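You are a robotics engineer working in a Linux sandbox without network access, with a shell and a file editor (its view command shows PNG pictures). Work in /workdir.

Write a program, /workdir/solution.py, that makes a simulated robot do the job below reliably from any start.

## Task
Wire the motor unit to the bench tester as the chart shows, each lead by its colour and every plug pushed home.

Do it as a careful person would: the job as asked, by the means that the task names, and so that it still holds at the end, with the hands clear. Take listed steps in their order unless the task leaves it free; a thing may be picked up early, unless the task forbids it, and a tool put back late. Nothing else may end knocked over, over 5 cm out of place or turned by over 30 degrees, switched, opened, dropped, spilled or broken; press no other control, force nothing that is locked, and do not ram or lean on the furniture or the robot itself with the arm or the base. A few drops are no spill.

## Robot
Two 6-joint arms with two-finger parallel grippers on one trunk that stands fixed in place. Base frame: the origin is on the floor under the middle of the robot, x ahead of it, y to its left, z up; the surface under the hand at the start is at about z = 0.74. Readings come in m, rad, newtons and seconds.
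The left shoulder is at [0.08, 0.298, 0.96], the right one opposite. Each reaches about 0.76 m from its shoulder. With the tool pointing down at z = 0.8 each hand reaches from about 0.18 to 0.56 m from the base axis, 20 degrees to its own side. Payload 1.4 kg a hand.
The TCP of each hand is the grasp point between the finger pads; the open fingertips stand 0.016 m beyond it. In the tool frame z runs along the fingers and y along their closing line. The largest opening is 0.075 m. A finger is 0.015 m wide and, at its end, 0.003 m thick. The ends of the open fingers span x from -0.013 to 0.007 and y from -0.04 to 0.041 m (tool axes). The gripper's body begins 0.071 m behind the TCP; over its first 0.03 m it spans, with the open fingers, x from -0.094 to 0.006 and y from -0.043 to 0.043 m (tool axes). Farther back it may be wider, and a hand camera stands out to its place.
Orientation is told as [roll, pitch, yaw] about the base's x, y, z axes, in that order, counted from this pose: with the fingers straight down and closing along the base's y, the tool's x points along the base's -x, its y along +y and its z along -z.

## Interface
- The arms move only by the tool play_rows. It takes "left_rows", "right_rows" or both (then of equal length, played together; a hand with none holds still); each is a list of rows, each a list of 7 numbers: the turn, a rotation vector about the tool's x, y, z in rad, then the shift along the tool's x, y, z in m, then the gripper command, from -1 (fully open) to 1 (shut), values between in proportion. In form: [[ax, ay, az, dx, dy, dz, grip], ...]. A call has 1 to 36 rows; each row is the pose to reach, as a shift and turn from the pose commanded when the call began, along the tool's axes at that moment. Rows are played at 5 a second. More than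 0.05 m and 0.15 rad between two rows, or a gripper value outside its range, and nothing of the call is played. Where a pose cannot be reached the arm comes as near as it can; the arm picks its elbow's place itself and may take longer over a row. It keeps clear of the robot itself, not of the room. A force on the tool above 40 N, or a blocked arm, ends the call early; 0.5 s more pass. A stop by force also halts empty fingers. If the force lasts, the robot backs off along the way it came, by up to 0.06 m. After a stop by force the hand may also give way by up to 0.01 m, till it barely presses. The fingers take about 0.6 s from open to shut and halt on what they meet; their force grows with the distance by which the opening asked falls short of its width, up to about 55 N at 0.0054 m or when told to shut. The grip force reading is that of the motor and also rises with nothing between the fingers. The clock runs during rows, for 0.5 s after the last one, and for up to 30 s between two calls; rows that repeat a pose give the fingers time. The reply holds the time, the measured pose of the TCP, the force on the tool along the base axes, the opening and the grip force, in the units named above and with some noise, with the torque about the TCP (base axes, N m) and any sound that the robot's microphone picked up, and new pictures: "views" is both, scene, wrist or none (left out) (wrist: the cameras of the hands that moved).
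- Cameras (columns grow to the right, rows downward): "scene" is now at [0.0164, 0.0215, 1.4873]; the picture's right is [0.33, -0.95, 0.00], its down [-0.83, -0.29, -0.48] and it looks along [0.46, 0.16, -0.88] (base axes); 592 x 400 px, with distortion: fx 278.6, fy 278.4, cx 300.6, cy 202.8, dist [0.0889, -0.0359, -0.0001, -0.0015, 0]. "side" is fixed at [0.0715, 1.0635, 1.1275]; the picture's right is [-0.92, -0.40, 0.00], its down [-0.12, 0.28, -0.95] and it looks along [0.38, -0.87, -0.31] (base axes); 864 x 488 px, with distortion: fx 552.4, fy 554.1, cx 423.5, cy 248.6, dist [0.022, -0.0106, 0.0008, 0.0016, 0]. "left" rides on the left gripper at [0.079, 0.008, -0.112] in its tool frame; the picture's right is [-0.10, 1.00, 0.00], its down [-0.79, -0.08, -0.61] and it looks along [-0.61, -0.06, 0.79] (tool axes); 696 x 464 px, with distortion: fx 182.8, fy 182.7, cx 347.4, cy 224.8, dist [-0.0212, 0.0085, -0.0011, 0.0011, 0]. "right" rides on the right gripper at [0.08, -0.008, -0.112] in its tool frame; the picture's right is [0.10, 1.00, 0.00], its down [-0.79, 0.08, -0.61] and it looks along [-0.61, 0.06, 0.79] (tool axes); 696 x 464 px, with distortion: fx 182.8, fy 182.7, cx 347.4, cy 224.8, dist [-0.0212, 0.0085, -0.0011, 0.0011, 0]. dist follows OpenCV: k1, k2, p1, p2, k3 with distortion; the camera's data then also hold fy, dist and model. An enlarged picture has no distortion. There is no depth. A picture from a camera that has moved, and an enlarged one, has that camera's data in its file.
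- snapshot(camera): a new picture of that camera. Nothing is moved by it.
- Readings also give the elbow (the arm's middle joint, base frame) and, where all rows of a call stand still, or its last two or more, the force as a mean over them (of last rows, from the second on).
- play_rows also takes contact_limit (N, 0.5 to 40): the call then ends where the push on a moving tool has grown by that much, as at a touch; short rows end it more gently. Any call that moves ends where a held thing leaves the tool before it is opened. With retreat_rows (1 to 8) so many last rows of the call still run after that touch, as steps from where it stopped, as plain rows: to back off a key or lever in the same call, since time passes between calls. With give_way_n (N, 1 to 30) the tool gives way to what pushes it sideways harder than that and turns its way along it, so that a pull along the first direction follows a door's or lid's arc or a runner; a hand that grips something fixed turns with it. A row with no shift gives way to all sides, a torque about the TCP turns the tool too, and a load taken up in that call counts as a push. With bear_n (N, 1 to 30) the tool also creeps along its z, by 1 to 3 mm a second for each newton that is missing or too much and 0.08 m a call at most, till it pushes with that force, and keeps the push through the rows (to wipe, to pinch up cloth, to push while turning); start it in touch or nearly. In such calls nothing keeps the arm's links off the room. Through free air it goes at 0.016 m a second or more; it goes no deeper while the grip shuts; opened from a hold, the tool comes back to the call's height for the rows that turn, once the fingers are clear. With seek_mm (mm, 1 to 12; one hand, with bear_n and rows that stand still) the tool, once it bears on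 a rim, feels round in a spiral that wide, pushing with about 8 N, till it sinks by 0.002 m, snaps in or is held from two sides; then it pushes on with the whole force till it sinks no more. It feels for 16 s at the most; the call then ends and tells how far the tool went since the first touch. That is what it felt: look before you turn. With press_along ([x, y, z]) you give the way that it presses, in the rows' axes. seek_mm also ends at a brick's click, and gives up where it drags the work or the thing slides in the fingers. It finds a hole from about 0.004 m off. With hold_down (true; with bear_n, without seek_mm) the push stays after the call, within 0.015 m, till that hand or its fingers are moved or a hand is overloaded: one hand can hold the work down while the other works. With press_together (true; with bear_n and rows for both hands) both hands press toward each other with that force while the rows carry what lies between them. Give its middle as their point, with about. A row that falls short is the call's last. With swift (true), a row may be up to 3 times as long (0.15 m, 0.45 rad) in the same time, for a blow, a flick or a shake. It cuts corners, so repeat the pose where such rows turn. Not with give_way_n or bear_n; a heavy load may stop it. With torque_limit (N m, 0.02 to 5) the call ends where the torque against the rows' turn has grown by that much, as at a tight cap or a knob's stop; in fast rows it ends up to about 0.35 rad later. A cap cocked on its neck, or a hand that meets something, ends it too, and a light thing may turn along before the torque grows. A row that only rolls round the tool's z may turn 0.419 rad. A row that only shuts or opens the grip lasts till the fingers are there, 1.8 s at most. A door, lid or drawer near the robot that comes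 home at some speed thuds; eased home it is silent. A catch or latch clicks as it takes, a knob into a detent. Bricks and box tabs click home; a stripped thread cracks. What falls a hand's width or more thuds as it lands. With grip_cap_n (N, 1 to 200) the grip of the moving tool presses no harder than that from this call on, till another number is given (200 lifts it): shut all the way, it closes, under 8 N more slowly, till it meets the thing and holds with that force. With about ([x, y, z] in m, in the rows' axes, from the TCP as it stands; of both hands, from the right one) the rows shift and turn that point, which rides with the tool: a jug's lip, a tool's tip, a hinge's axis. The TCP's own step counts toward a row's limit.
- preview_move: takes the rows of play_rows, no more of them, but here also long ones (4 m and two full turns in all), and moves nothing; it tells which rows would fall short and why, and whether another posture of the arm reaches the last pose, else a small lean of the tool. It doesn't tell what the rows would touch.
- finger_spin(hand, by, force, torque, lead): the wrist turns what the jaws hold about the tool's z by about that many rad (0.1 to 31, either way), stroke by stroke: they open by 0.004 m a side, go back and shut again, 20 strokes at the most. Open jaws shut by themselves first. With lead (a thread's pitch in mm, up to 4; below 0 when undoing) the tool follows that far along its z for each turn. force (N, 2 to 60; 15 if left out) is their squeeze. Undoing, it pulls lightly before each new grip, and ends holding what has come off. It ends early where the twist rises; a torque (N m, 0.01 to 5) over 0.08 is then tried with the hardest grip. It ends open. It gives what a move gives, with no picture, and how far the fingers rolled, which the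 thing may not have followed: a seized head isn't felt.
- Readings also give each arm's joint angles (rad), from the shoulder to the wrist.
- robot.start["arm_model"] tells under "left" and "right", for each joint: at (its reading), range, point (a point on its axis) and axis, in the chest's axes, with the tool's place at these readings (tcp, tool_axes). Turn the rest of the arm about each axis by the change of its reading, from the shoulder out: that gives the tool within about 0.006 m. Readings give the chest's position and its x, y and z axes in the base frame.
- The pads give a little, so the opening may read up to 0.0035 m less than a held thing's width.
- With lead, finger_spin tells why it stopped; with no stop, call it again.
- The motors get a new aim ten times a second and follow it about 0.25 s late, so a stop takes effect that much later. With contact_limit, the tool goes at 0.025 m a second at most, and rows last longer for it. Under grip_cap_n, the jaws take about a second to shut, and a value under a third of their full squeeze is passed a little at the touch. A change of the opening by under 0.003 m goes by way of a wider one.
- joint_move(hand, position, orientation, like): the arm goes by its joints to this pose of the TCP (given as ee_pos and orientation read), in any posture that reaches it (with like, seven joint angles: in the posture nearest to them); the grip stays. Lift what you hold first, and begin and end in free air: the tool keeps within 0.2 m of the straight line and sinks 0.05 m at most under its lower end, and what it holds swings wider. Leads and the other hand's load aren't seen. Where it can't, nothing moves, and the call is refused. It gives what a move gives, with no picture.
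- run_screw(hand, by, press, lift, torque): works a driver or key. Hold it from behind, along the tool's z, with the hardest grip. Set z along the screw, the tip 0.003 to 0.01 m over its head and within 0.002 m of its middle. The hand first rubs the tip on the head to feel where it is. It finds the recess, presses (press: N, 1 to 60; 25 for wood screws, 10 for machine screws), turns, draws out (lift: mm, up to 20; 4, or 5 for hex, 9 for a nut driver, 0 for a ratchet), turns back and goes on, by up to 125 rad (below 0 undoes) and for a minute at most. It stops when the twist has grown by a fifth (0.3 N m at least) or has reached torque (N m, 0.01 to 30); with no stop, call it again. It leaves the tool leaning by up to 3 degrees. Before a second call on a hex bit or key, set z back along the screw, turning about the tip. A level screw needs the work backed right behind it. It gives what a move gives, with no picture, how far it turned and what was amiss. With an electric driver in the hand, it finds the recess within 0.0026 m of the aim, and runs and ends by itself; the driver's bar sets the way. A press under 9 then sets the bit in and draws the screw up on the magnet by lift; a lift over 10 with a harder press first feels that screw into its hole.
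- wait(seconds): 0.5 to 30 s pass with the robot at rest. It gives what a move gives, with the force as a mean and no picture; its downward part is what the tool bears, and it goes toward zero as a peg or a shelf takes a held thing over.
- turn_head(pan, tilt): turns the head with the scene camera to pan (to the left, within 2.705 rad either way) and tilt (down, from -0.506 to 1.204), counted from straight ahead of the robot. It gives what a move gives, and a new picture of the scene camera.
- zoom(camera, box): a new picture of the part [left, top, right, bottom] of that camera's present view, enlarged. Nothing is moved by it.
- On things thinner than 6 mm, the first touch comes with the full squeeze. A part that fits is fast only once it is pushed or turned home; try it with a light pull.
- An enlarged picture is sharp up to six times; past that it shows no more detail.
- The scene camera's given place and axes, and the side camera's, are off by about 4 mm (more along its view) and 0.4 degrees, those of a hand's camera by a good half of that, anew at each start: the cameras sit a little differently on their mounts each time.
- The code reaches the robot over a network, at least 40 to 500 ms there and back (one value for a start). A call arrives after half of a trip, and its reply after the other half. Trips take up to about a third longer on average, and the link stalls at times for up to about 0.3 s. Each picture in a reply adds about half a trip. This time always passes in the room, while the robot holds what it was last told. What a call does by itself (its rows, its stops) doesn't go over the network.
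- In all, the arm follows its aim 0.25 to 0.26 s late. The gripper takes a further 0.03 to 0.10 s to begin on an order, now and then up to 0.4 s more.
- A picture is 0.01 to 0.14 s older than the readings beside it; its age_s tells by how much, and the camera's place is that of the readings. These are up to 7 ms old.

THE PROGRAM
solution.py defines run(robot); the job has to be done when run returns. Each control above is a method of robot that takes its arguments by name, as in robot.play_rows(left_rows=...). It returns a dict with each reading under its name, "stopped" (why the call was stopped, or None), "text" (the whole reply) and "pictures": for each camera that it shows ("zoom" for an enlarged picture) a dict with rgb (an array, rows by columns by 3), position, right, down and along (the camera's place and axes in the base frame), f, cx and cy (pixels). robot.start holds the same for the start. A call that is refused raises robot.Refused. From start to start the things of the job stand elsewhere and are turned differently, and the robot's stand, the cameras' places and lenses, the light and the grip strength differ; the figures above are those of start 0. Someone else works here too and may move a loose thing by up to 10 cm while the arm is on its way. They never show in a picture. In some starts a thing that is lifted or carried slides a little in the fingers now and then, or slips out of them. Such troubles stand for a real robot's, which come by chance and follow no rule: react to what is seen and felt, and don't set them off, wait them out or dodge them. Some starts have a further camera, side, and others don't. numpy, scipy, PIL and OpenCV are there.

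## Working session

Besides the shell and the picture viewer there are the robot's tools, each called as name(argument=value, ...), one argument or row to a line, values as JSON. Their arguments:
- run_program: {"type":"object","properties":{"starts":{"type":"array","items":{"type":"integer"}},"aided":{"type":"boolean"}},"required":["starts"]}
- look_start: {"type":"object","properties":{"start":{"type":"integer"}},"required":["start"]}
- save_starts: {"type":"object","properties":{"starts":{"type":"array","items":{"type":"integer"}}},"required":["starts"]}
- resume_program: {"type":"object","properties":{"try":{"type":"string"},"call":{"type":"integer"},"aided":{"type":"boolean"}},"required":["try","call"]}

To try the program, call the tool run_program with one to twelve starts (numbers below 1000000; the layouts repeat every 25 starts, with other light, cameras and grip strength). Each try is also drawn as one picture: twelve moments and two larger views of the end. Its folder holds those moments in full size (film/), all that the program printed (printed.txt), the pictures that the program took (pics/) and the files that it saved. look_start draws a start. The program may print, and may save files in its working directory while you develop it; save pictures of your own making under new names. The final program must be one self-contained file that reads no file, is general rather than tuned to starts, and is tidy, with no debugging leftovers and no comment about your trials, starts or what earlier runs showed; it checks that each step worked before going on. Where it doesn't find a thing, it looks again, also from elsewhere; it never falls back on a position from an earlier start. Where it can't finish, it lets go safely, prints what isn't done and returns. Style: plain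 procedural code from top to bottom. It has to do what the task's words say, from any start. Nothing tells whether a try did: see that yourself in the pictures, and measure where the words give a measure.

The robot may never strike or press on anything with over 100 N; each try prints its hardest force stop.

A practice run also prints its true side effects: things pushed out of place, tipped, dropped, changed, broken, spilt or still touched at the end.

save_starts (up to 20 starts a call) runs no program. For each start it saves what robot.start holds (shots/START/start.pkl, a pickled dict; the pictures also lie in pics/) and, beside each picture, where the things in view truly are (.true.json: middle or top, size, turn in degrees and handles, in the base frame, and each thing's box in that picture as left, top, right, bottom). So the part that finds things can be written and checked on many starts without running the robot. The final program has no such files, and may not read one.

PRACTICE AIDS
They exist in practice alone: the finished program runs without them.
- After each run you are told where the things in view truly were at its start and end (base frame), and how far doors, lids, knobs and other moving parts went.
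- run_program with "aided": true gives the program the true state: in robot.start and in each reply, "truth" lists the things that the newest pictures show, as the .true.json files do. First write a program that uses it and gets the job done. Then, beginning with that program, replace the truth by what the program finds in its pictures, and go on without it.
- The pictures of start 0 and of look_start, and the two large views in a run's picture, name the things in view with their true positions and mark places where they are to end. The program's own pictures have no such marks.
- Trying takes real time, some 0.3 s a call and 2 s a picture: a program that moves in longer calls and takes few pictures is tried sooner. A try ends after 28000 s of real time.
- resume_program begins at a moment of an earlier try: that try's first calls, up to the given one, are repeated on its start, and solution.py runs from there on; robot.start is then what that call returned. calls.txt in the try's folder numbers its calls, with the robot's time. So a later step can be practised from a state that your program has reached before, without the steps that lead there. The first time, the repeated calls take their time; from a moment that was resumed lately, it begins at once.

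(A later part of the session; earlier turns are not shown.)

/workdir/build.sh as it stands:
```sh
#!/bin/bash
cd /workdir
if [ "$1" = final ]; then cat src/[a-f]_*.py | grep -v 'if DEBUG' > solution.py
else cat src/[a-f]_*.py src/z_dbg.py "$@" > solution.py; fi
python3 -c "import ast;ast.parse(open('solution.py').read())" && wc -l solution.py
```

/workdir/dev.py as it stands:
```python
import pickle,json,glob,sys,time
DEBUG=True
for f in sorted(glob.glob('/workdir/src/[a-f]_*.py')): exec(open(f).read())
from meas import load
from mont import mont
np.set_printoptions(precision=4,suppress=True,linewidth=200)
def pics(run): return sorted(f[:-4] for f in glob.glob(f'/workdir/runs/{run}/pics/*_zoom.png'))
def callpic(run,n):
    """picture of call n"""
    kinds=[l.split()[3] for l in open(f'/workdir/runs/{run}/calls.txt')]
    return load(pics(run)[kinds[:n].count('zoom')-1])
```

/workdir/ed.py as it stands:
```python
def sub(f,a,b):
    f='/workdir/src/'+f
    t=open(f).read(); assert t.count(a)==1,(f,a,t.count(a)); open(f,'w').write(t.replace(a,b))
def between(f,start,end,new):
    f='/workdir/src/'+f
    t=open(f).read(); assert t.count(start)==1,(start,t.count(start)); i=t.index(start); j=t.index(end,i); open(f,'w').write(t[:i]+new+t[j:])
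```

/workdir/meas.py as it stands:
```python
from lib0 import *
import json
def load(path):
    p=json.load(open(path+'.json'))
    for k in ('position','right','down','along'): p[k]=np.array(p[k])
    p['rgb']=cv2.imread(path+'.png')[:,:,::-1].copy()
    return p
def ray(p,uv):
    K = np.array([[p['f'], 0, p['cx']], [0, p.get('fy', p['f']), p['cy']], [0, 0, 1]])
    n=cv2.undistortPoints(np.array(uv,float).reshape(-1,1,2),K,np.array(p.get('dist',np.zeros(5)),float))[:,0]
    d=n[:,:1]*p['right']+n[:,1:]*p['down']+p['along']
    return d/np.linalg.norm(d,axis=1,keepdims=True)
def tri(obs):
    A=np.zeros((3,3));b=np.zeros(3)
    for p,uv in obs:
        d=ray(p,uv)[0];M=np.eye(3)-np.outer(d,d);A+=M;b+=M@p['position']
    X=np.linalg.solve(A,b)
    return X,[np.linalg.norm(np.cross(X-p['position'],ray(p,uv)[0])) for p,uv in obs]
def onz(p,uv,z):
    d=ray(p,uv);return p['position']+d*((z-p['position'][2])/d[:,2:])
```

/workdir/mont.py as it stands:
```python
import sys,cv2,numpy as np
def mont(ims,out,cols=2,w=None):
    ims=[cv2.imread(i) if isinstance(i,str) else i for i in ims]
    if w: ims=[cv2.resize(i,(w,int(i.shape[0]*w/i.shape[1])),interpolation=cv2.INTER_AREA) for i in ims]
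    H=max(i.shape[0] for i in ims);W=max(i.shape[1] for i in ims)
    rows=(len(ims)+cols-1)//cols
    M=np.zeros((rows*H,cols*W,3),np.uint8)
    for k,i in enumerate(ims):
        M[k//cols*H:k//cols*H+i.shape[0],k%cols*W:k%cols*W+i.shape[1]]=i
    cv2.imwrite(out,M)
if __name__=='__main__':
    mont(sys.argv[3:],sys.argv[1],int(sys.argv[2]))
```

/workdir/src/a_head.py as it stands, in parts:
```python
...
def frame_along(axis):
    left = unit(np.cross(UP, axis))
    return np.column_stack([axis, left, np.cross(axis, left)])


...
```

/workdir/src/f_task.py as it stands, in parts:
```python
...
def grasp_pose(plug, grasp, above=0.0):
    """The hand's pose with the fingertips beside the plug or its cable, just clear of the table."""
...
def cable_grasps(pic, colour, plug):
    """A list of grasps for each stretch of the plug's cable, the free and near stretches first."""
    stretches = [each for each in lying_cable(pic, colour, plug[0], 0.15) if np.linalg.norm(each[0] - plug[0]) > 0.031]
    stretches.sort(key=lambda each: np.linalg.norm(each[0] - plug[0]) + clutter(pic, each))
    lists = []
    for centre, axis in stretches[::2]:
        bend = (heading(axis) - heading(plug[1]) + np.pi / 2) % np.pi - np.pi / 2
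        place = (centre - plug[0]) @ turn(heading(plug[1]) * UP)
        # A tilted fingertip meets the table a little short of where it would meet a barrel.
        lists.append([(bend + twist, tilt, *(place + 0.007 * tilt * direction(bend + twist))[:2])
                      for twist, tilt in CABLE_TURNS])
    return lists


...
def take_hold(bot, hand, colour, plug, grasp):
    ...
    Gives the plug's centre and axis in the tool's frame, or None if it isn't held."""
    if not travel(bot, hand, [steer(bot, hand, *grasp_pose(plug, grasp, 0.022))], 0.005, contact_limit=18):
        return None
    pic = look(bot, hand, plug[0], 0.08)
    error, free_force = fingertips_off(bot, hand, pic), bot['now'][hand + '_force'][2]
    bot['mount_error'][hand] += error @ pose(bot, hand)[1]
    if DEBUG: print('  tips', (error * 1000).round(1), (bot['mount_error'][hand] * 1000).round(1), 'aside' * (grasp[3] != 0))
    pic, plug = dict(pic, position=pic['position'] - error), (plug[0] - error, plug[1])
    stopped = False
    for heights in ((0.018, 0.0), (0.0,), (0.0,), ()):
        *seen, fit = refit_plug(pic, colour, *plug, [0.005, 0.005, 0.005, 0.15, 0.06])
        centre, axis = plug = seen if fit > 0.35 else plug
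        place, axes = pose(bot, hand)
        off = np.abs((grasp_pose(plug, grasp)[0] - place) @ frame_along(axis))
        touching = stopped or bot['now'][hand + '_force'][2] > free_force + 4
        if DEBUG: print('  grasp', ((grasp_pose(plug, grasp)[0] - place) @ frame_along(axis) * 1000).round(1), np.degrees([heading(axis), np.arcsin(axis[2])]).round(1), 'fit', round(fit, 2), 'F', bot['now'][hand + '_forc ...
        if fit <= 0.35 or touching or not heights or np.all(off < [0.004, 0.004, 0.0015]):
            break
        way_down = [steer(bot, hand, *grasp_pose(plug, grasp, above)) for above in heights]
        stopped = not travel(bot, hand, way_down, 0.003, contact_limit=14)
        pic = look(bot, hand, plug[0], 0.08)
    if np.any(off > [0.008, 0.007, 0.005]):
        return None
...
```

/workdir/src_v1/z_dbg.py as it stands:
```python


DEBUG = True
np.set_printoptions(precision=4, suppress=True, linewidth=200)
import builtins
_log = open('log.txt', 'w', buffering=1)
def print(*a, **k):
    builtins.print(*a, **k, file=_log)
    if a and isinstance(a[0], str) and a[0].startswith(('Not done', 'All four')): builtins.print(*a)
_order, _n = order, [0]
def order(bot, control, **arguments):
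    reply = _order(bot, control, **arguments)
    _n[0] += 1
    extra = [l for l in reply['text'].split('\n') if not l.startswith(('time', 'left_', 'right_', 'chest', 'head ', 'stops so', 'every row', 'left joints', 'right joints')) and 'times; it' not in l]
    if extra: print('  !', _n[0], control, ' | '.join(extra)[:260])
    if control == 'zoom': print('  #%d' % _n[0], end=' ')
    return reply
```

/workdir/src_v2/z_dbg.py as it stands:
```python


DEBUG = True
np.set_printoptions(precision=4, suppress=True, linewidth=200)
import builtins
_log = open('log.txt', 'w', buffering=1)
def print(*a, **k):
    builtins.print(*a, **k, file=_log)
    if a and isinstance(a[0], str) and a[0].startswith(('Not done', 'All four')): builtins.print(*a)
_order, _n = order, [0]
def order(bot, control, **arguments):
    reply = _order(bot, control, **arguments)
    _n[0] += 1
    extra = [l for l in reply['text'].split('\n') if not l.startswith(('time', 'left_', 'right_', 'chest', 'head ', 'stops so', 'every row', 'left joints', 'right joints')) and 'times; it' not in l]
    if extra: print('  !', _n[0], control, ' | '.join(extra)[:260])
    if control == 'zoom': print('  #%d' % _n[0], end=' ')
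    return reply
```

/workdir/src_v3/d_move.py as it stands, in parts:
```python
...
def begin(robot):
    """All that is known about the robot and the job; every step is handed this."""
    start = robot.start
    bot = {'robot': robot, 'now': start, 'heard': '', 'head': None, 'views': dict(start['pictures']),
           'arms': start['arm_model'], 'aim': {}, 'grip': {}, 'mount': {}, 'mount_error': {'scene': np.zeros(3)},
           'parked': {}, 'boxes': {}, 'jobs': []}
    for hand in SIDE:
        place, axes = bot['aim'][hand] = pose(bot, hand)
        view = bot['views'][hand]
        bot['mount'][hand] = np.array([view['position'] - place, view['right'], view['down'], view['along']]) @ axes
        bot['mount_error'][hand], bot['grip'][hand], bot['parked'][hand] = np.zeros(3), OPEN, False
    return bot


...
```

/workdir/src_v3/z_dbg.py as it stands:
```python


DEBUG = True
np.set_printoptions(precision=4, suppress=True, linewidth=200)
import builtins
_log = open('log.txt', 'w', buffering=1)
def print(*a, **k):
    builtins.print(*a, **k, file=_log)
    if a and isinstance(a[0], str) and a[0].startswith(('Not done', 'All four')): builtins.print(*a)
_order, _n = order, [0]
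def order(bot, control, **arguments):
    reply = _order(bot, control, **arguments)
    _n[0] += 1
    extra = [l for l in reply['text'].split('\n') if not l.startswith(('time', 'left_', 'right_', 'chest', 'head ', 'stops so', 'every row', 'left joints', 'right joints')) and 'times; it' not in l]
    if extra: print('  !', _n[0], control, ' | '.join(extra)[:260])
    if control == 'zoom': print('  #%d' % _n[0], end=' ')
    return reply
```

run_program(
  starts=[1017,1005,1016],
)

```text
start 1017: the program ran to its end; ended at 485 s after 278 calls; force stops 0; side effects: none; picture: runs/024_start1017/film.png
truly, at the start (base frame, m): red lead middle [0.465, 0.018, 0.743]; red plug middle [0.543, 0.351, 0.748], turned -68.0 degrees; red plug middle [0.48, -0.359, 0.747], turned -166.0 degrees; blue lead middle [0.346, 0.009, 0.743]; blue plug middle [0.365, 0.383, 0.747], turned -26.0 degrees; blue plug middle [0.386, -0.364, 0.747], turned -150.0 degrees; yellow lead middle [0.506, 0.002, 0.743]; yellow plug middle [0.53, 0.376, 0.747], turned -27.0 degrees; yellow plug middle [0.54, -0.371, 0.747], turned -151.0 degrees; green lead middle [0.43, 0.1, 0.743]; green plug middle [0.524, 0.461, 0.747], turned -25.0 degrees; green plug middle [0.415, -0.271, 0.747], turned -164.0 degrees; outlet guard middle [0.405, 0.62, 0.77], turned -90.0 degrees; new impeller middle [0.53, 0.59, 0.752], turned -80.0 degrees
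truly, at the end (base frame, m): red lead middle [0.435, 0.043, 0.753]; red plug middle [0.552, 0.332, 0.782], turned -91.0 degrees; red plug middle [0.551, -0.244, 0.781], turned -91.0 degrees; blue lead middle [0.393, 0.034, 0.754]; blue plug middle [0.552, 0.284, 0.782], turned -89.0 degrees; blue plug middle [0.552, -0.148, 0.782], turned -91.0 degrees; yellow lead middle [0.443, -0.038, 0.752]; yellow plug middle [0.552, 0.236, 0.782], turned -91.0 degrees; yellow plug middle [0.551, -0.292, 0.781], turned -91.0 degrees; green lead middle [0.396, -0.003, 0.752]; green plug middle [0.551, 0.189, 0.781], turned -93.0 degrees; green plug middle [0.551, -0.196, 0.781], turned -91.0 degrees; outlet guard middle [0.405, 0.62, 0.77], turned -90.0 degrees
All four leads are wired as the chart shows.

start 1005: the program ran to its end; ended at 434 s after 252 calls; force stops 0; side effects: none; picture: runs/024_start1005/film.png
truly, at the start (base frame, m): red lead middle [0.454, 0.02, 0.743]; red plug middle [0.483, 0.393, 0.747], turned -28.0 degrees; red plug middle [0.483, -0.353, 0.747], turned -152.0 degrees; blue lead middle [0.352, -0.04, 0.743]; blue plug middle [0.36, 0.334, 0.747], turned -25.0 degrees; blue plug middle [0.401, -0.411, 0.747], turned -149.0 degrees; yellow lead middle [0.5, 0.02, 0.743]; yellow plug middle [0.529, 0.393, 0.747], turned -28.0 degrees; yellow plug middle [0.529, -0.354, 0.747], turned -152.0 degrees; green lead middle [0.394, 0.044, 0.743]; green plug middle [0.422, 0.417, 0.747], turned -28.0 degrees; green plug middle [0.424, -0.329, 0.747], turned -152.0 degrees; outlet guard middle [0.405, 0.62, 0.77], turned -90.0 degrees; new impeller middle [0.53, 0.59, 0.752], turned -80.0 degrees
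truly, at the end (base frame, m): red lead middle [0.434, 0.039, 0.754]; red plug middle [0.552, 0.332, 0.782], turned -90.0 degrees; red plug middle [0.552, -0.244, 0.782], turned -90.0 degrees; blue lead middle [0.395, 0.037, 0.755]; blue plug middle [0.552, 0.284, 0.782], turned -90.0 degrees; blue plug middle [0.55, -0.148, 0.782], turned -90.0 degrees; yellow lead middle [0.434, -0.04, 0.753]; yellow plug middle [0.552, 0.236, 0.782], turned -90.0 degrees; yellow plug middle [0.552, -0.292, 0.782], turned -90.0 degrees; green lead middle [0.378, 0.002, 0.753]; green plug middle [0.552, 0.188, 0.782], turned -91.0 degrees; green plug middle [0.551, -0.196, 0.782], turned -90.0 degrees; outlet guard middle [0.405, 0.62, 0.77], turned -90.0 degrees
All four leads are wired as the chart shows.

start 1016: the program ran to its end; ended at 487 s after 254 calls; force stops 0; side effects: none; picture: runs/024_start1016/film.png
truly, at the start (base frame, m): red lead middle [0.354, 0.07, 0.743]; red plug middle [0.383, 0.443, 0.747], turned -28.0 degrees; red plug middle [0.383, -0.303, 0.747], turned -152.0 degrees; blue lead middle [0.221, 0.025, 0.743]; blue plug middle [0.253, 0.398, 0.747], turned -28.0 degrees; blue plug middle [0.248, -0.348, 0.747], turned -152.0 degrees; yellow lead middle [0.415, 0.11, 0.743]; yellow plug middle [0.459, 0.482, 0.747], turned -30.0 degrees; yellow plug middle [0.428, -0.264, 0.747], turned -154.0 degrees; green lead middle [0.308, 0.07, 0.743]; green plug middle [0.337, 0.443, 0.747], turned -28.0 degrees; green plug middle [0.337, -0.303, 0.747], turned -152.0 degrees
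truly, at the end (base frame, m): red lead middle [0.332, 0.094, 0.754]; red plug middle [0.452, 0.382, 0.782], turned -91.0 degrees; red plug middle [0.451, -0.194, 0.783], turned -89.0 degrees; blue lead middle [0.294, 0.09, 0.753]; blue plug middle [0.451, 0.334, 0.782], turned -91.0 degrees; blue plug middle [0.452, -0.098, 0.781], turned -91.0 degrees; yellow lead middle [0.335, 0.016, 0.752]; yellow plug middle [0.452, 0.286, 0.781], turned -91.0 degrees; yellow plug middle [0.452, -0.243, 0.782], turned -88.0 degrees; green lead middle [0.282, 0.075, 0.753]; green plug middle [0.452, 0.238, 0.782], turned -90.0 degrees; green plug middle [0.452, -0.146, 0.781], turned -91.0 degrees; outlet guard middle [0.305, 0.67, 0.77], turned -90.0 degrees; new impeller middle [0.43, 0.64, 0.752], turned -80.0 degrees
All four leads are wired as the chart shows.
```

```bash
cd /workdir; python3 summ.py 024; grep -h -e 'pinch' -e 'lay at' -e 'grasp is.*-0.0[3-9]' -e 'found tester yellow' runs/024_*/log.txt | cut -c1-200
```

```text
024_start1005 <Tb 28s stopped*1> Tb5 Mb5 <Tg 122s stopped*1> Mg4 Tg6 My4 Mr4 Tr4 <Ty 333s CABLE0.032 WRONG w0.0> <Ty 358s CABLE0.038 w0.0019> Ty5 | min -0.5 OK
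024_start1016 Tb4 Mb4 Mg1(150s room*1 NOSNAP) <Mg 171s Fz11> Mg4 Tg4 My4 Mr3 Tr4 <Ty 387s CABLE0.035 WRONG nohover w0.0306> <Ty 404s CABLE0.035 w0.0028> Ty4 | min -0.8 OK
024_start1017 <Mb 9s stopped*1> Tb4 Mb4 <Mg 102s Fz15> Mg5 Tg4 <My 196s aside w0.0306> My4 <Mr 270s CABLE0.031 w0.0022> Mr9(315s MISS) Tr4 Ty2(420s NOSNAP fit0.55) Ty4 | min -0.2 OK
  #189 found tester yellow [ 0.5268 -0.3423  0.7475] -58.0 clutter 0.0
  #203   pinch [-2.6 -1.7 -1.1] [-2.9, 0.5, 8.5] {'red': np.uint64(0), 'yellow': np.uint64(5), 'green': np.uint64(0), 'blue': np.uint64(0)}
  #207 found tester yellow [ 0.5336 -0.3484  0.7475] -46.0 clutter 0.0
  grasp is right [ 0.344  0.75  -0.033  0.002]
  #218   pinch [2.1 0.1 1.1] [-1.5, 1.2, 1.4] {'red': np.uint64(0), 'yellow': np.uint64(17), 'green': np.uint64(0), 'blue': np.uint64(0)}
  lay at [ 0.4601 -0.4193  0.7475] -40.0 1.0
  #225 found tester yellow [ 0.4657 -0.4122  0.7475] -40.0 clutter 0.0
  #205 found tester yellow [ 0.4207 -0.2516  0.7475] -70.0 clutter 0.0
  grasp is right [-0.777 -0.3   -0.036  0.002]
  #213 found tester yellow [ 0.4205 -0.2515  0.7475] -70.0 clutter 0.0
  grasp is right [-0.398 -0.3   -0.037  0.002]
  #222   pinch [2.7 2.3 2.5] [-1.4, -1.6, 6.6] {'red': np.uint64(0), 'yellow': np.uint64(40), 'green': np.uint64(0), 'blue': np.uint64(0)}
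  lay at [ 0.3534 -0.3727  0.7475] -40.0 1.0
  #229 found tester yellow [ 0.3439 -0.3868  0.7475] -62.0 clutter 0.0
  #166   pinch [ 2.6 -1.5 -0.4] [-0.8, 0.0, -0.3] {'red': np.uint64(27), 'yellow': np.uint64(0), 'green': np.uint64(0), 'blue': np.uint64(0)}
  lay at [0.4589 0.4705 0.7475] 40.0 1.0
  #232 found tester yellow [ 0.5505 -0.3589  0.7475] -57.0 clutter 0.0
  #253 found tester yellow [ 0.5548 -0.367   0.7475] -27.0 clutter 0.0
```

```bash
cd /workdir; grep -A8 'CABLE dist 0.032' runs/024_start1005/log.txt | cut -c1-170 | head -12; grep -A9 'CABLE dist' runs/024_start1016/log.txt | cut -c1-170 | head -12; grep -A10 '196 s motor unit yellow' runs/024_start1017/log.txt | cut -c1-170; cat > t20.py <<'E'
exec(open('dev.py').read())
import re
t=open('runs/024_start1016/log.txt').read(); n=int(re.search(r'#(\d+)\s+hover \[\]',t)[1])
t=open('runs/024_start1005/log.txt').read(); m=int(re.findall(r'#(\d+)\s+hover .*\n.*#203',t)[0])
ims=[callpic(*a)['rgb'] for a in (('024_start1005',m),('024_start1005',203),('024_start1005',218),('024_start1016',n),('024_start1016',222),('024_start1017',166))]
ims=[cv2.resize(i,(426,284),interpolation=cv2.INTER_AREA) for i in ims]
cv2.imwrite('tmp/m.png',np.vstack([np.hstack(ims[i:i+3]) for i in (0,3)])[:,:,::-1])
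E
python3 t20.py
```

```text
=== 333 s tester yellow try 1 CABLE dist 0.032 right
  gaps [ 1.  0.  1. 15.  3.  0.  0. 13.  0.  0.  7.  0.  9.  9. 10.  5.  9. 10.  9.  0.  0.  0. 17.  0.  2.  0. 11.  0.  0.  7. 21.  0.]
  ! 193 preview_move right hand would fall short: row 1, 2, 3, 4, 5, 6, 7, 8, 9, 10, 11, 12, 13 (row 1: joint 6 at its end (1 is at the shoulder); short by 0.264 m and 1.
  ! 194 preview_move right hand would fall short: row 1, 2, 3, 4, 5, 6, 7, 8, 9, 10, 11, 12, 13 (row 1: joint 6 at its end (1 is at the shoulder); short by 0.259 m and 1.
  grasp is right [ 0.8    0.75  -0.028  0.005]
  #198   hover [ 3.9 -0.1 12.6] 0.0
  #203   pinch [-2.6 -1.7 -1.1] [-2.9, 0.5, 8.5] {'red': np.uint64(0), 'yellow': np.uint64(5), 'green': np.uint64(0), 'blue': np.uint64(0)}
  width 0.0 44.0 [-2.9, 0.5, 8.5] WRONG
  #207 found tester yellow [ 0.5336 -0.3484  0.7475] -46.0 clutter 0.0
=== 387 s tester yellow try 1 CABLE dist 0.035 right
  gaps [ 0.  0.  0.  0.  0.  0.  0.  0.  0.  0.  0.  0.  0.  0.  5.  0.  0.  5.  6.  0.  0.  0.  0.  0.  0.  0.  2.  0.  0.  0. 15.  0.]
  grasp is right [-0.777 -0.3   -0.036  0.002]
  #209   hover []
  width 0.0306 0.0 [-3.3, 0.3, 1.9] WRONG
  #213 found tester yellow [ 0.4205 -0.2515  0.7475] -70.0 clutter 0.0
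=== 404 s tester yellow try 2  right
  gaps [0. 0. 0. 0. 0. 0. 0. 0. 0.]
=== 404 s tester yellow try 2 None right
  gaps [0. 0. 0. 0. 0. 0. 0. 0. 0. 0. 0. 0. 0. 0. 0. 0. 0. 0. 0. 0.]
=== 404 s tester yellow try 2 CABLE dist 0.035 right
  gaps [0. 0. 0. 0. 0. 0. 0. 0. 0. 0. 0. 0. 0. 0. 6. 0. 0. 5. 7. 0. 0. 0. 0. 0. 0. 0. 1. 0. 0. 0. 0.]
=== 196 s motor unit yellow try 1  left
  gaps [3. 0. 6. 0. 5. 0. 6. 0. 8.]
  grasp is left [-0.559  0.75   0.001  0.008]
  #120   hover [-11.2 -12.1 -11.4] 0.0
  #123   tips [ 0.6 -0.  -0.7] [-2.7 -1.6  4.7] aside
  grasp [  1.7  -8.  -22.1] [62.2 -0.1] fit 0.83 F [-1.3, 1.4, 0.9]
  #125   grasp [ 3.   5.5 -1.6] [66.3  0.7] fit 0.71 F [-3.7, -1.1, 3.8]
  #127   grasp [ 0.6  5.9 -1.8] [70.1  0.7] fit 0.73 F [-4.4, -2.6, 4.7]
  #129   grasp [-1.5  7.5 -1.3] [72.1  0.8] fit 0.8 F [0.1, -2.0, 3.7]
  width 0.0306 0.1 [0.1, -2.0, 3.7] WRONG
  #133 found motor unit yellow [0.515  0.3989 0.7476] 80.0 clutter 0.0
```

View /workdir/tmp/m.png

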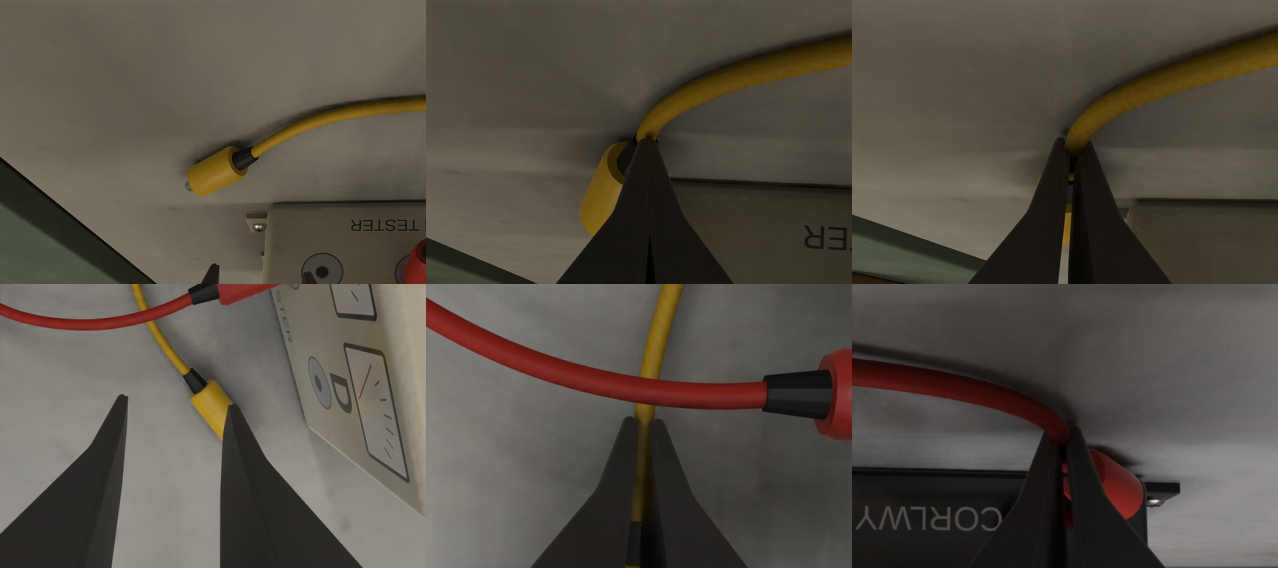

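```bash
cd /workdir; python3 - <<'E'
from ed import *
sub('f_task.py',"np.linalg.norm(each[0] - plug[0]) > 0.031]","np.linalg.norm(each[0] - plug[0]) > 0.036]")
sub('f_task.py',"""    stopped = False
    for heights""","""    stopped, leeway = False, np.array([0, grasp[3] / 2, 0])
    for heights""")
sub('f_task.py',"off = np.abs((grasp_pose(plug, grasp)[0] - place) @ frame_along(axis))\n","off = np.abs((grasp_pose(plug, grasp)[0] - place) @ frame_along(axis) - leeway) - np.abs(leeway)\n")
import pickle,json
st=pickle.load(open('shots/17/start.pkl','rb'))
def plain(x):
    import numpy as np
    if isinstance(x,dict): return {k:plain(v) for k,v in x.items()}
    if isinstance(x,(list,tuple,np.ndarray)): return [plain(v) for v in x]
    return x.item() if hasattr(x,'item') else x
open('resume.py','w').write('ARM = '+repr(plain(st['arm_model']))+'''
_begin = begin
def begin(robot):
    start = dict(robot.wait(seconds=0.5), arm_model=ARM)
    start['pictures'] = {c: robot.snapshot(camera=c)['pictures'][c] for c in ('scene', 'left', 'right')}
    class P: pass
    p = P(); p.start = start
    bot = _begin(p); bot['robot'] = robot
    return bot
wire_front_leads = check_sockets
''')
E
./build.sh resume.py; sed -n '210,216p;298,304p' runs/022_start1017/calls.txt | tr '\n' ';'
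```

```text
1252 solution.py
210 288.3 s play_rows;211 288.5 s zoom;212 290.7 s play_rows;213 292.4 s play_rows;214 296.1 s play_rows;215 296.2 s zoom;216 296.7 s preview_move;298 422.6 s play_rows;299 425.5 s play_rows;300 427.0 s play_rows;301 428.7 s play_rows;302 433.1 s play_rows;303 433.3 s zoom;304 433.9 s zoom;
```

resume_program(
  try="022_start1017",
  call=214,
)

```text
start 1017: the program ran to its end; ended at 312 s after 30 calls; force stops 0; side effects: none; picture: runs/025_start1017/film.png
truly, at the start (base frame, m): red lead middle [0.465, 0.018, 0.743]; red plug middle [0.543, 0.351, 0.748], turned -68.0 degrees; red plug middle [0.48, -0.359, 0.747], turned -166.0 degrees; blue lead middle [0.346, 0.009, 0.743]; blue plug middle [0.365, 0.383, 0.747], turned -26.0 degrees; blue plug middle [0.386, -0.364, 0.747], turned -150.0 degrees; yellow lead middle [0.506, 0.002, 0.743]; yellow plug middle [0.53, 0.376, 0.747], turned -27.0 degrees; yellow plug middle [0.54, -0.371, 0.747], turned -151.0 degrees; green lead middle [0.43, 0.1, 0.743]; green plug middle [0.524, 0.461, 0.747], turned -25.0 degrees; green plug middle [0.415, -0.271, 0.747], turned -164.0 degrees; outlet guard middle [0.405, 0.62, 0.77], turned -90.0 degrees; new impeller middle [0.53, 0.59, 0.752], turned -80.0 degrees
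truly, at the end (base frame, m): red lead middle [0.422, 0.086, 0.743]; red plug middle [0.476, 0.449, 0.747], turned -38.0 degrees; red plug middle [0.473, -0.284, 0.747], turned -152.0 degrees; blue lead middle [0.385, 0.051, 0.753]; blue plug middle [0.552, 0.284, 0.782], turned -90.0 degrees; blue plug middle [0.552, -0.148, 0.782], turned -91.0 degrees; yellow lead middle [0.462, 0.109, 0.743]; yellow plug middle [0.474, 0.473, 0.747], turned -32.0 degrees; yellow plug middle [0.529, -0.262, 0.747], turned -155.0 degrees; green lead middle [0.413, 0.042, 0.755]; green plug middle [0.551, 0.189, 0.781], turned -93.0 degrees; green plug middle [0.551, -0.196, 0.781], turned -91.0 degrees; outlet guard middle [0.405, 0.62, 0.77], turned -90.0 degrees
Not done: nothing is wired: the sockets of the motor unit and the tester were not both found
```

```bash
cd /workdir && ./build.sh && ls -la src && wc -l solution.py && cat build.sh && cat summ.py
```

```text
1242 solution.py
total 80
drwxr-xr-x  2 agent agent  4096 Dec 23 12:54 .
drwxr-xr-x 11 agent agent  4096 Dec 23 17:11 ..
-rw-r--r--  1 agent agent  7999 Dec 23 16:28 a_head.py
-rw-r--r--  1 agent agent  8226 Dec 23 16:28 b_plug.py
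-rw-r--r--  1 agent agent  7183 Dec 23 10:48 c_face.py
-rw-r--r--  1 agent agent  7666 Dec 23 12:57 d_move.py
-rw-r--r--  1 agent agent  5563 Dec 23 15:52 e_survey.py
-rw-r--r--  1 agent agent 23614 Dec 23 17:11 f_task.py
-rw-r--r--  1 agent agent   760 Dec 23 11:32 z_dbg.py
1242 solution.py
#!/bin/bash
cd /workdir
if [ "$1" = final ]; then cat src/[a-f]_*.py | grep -v 'if DEBUG' > solution.py
else cat src/[a-f]_*.py src/z_dbg.py "$@" > solution.py; fi
python3 -c "import ast;ast.parse(open('solution.py').read())" && wc -l solution.py
import sys,glob,re
for run in sorted(sum([glob.glob(f'/workdir/runs/{a}*') for a in sys.argv[1:]],[])):
    try: t=open(run+'/log.txt').read()
    except OSError: print(run,'no log');continue
    out=[]
    for part in t.split('=== ')[1:]:
        m=re.match(r'(\d+) s (motor unit|tester) (\w+) try (\d+) (.*)',part.split('\n')[0])
        tag=m[2][0].upper()+m[3][0]; carry=m[5].startswith('carry')
        ev=''
        if 'grasp is' not in part and not carry: continue
        if 'None' in m[5]: ev+=' CLEAR'
        if 'CABLE' in m[5]: ev+=' CABLE'+''.join(re.findall(r'dist (\S+)',m[5]))+' WRONG'*('WRONG' in part)
        if 'aside' in part: ev+=' aside'
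        if 'hover []' in part: ev+=' nohover'
        w=re.search(r'width ([\d.]+)',part)
        if w and not 0.012<float(w[1])<0.0135: ev+=' w'+w[1]
        fz=[float(x) for x in re.findall(r'grasp .* F \[.*, (\S+)\]',part)]
        if fz and max(fz)>10: ev+=f' Fz{max(fz):.0f}'
        ev+=' MISS'*part.count('MISS')
        for k in('pop','thud','stopped','room','proud'):
            if k in part: ev+=f' {k}*{part.count(k)}'
        if re.search(r'play_rows.*short',part): ev+=' short'
        if part.count('grasp is')>1: ev+=' rehover'
        if 'joint_move' in part: ev+=' JM'
        if carry and 'home heard: snap' not in part: ev+=' NOSNAP'
        fits=[float(x) for x in re.findall(r'held .* fit ([\d.]+)',part)]
        if fits and min(fits)<0.6: ev+=f' fit{min(fits)}'
        faces=[int(x) for x in re.findall(r'face (\d+) of',part)]
        if faces and min(faces)<26: ev+=f' face{min(faces)}'
        if carry: out.append(f"{tag}{part.count('tip [')}{'('+m[1]+'s'+ev+')' if ev else ''}")
        elif ev: out.append(f"<{tag} {m[1]}s{ev}>")
    offs=[float(x) for x in re.findall(r'check .* home \[ *(\S+)',t)]
    print(run.split('/')[-1],' '.join(out),'| min',min(offs,default=None),t.strip().split('\n')[-1][-60:].replace('All four leads are wired as the chart shows.','OK'))
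```

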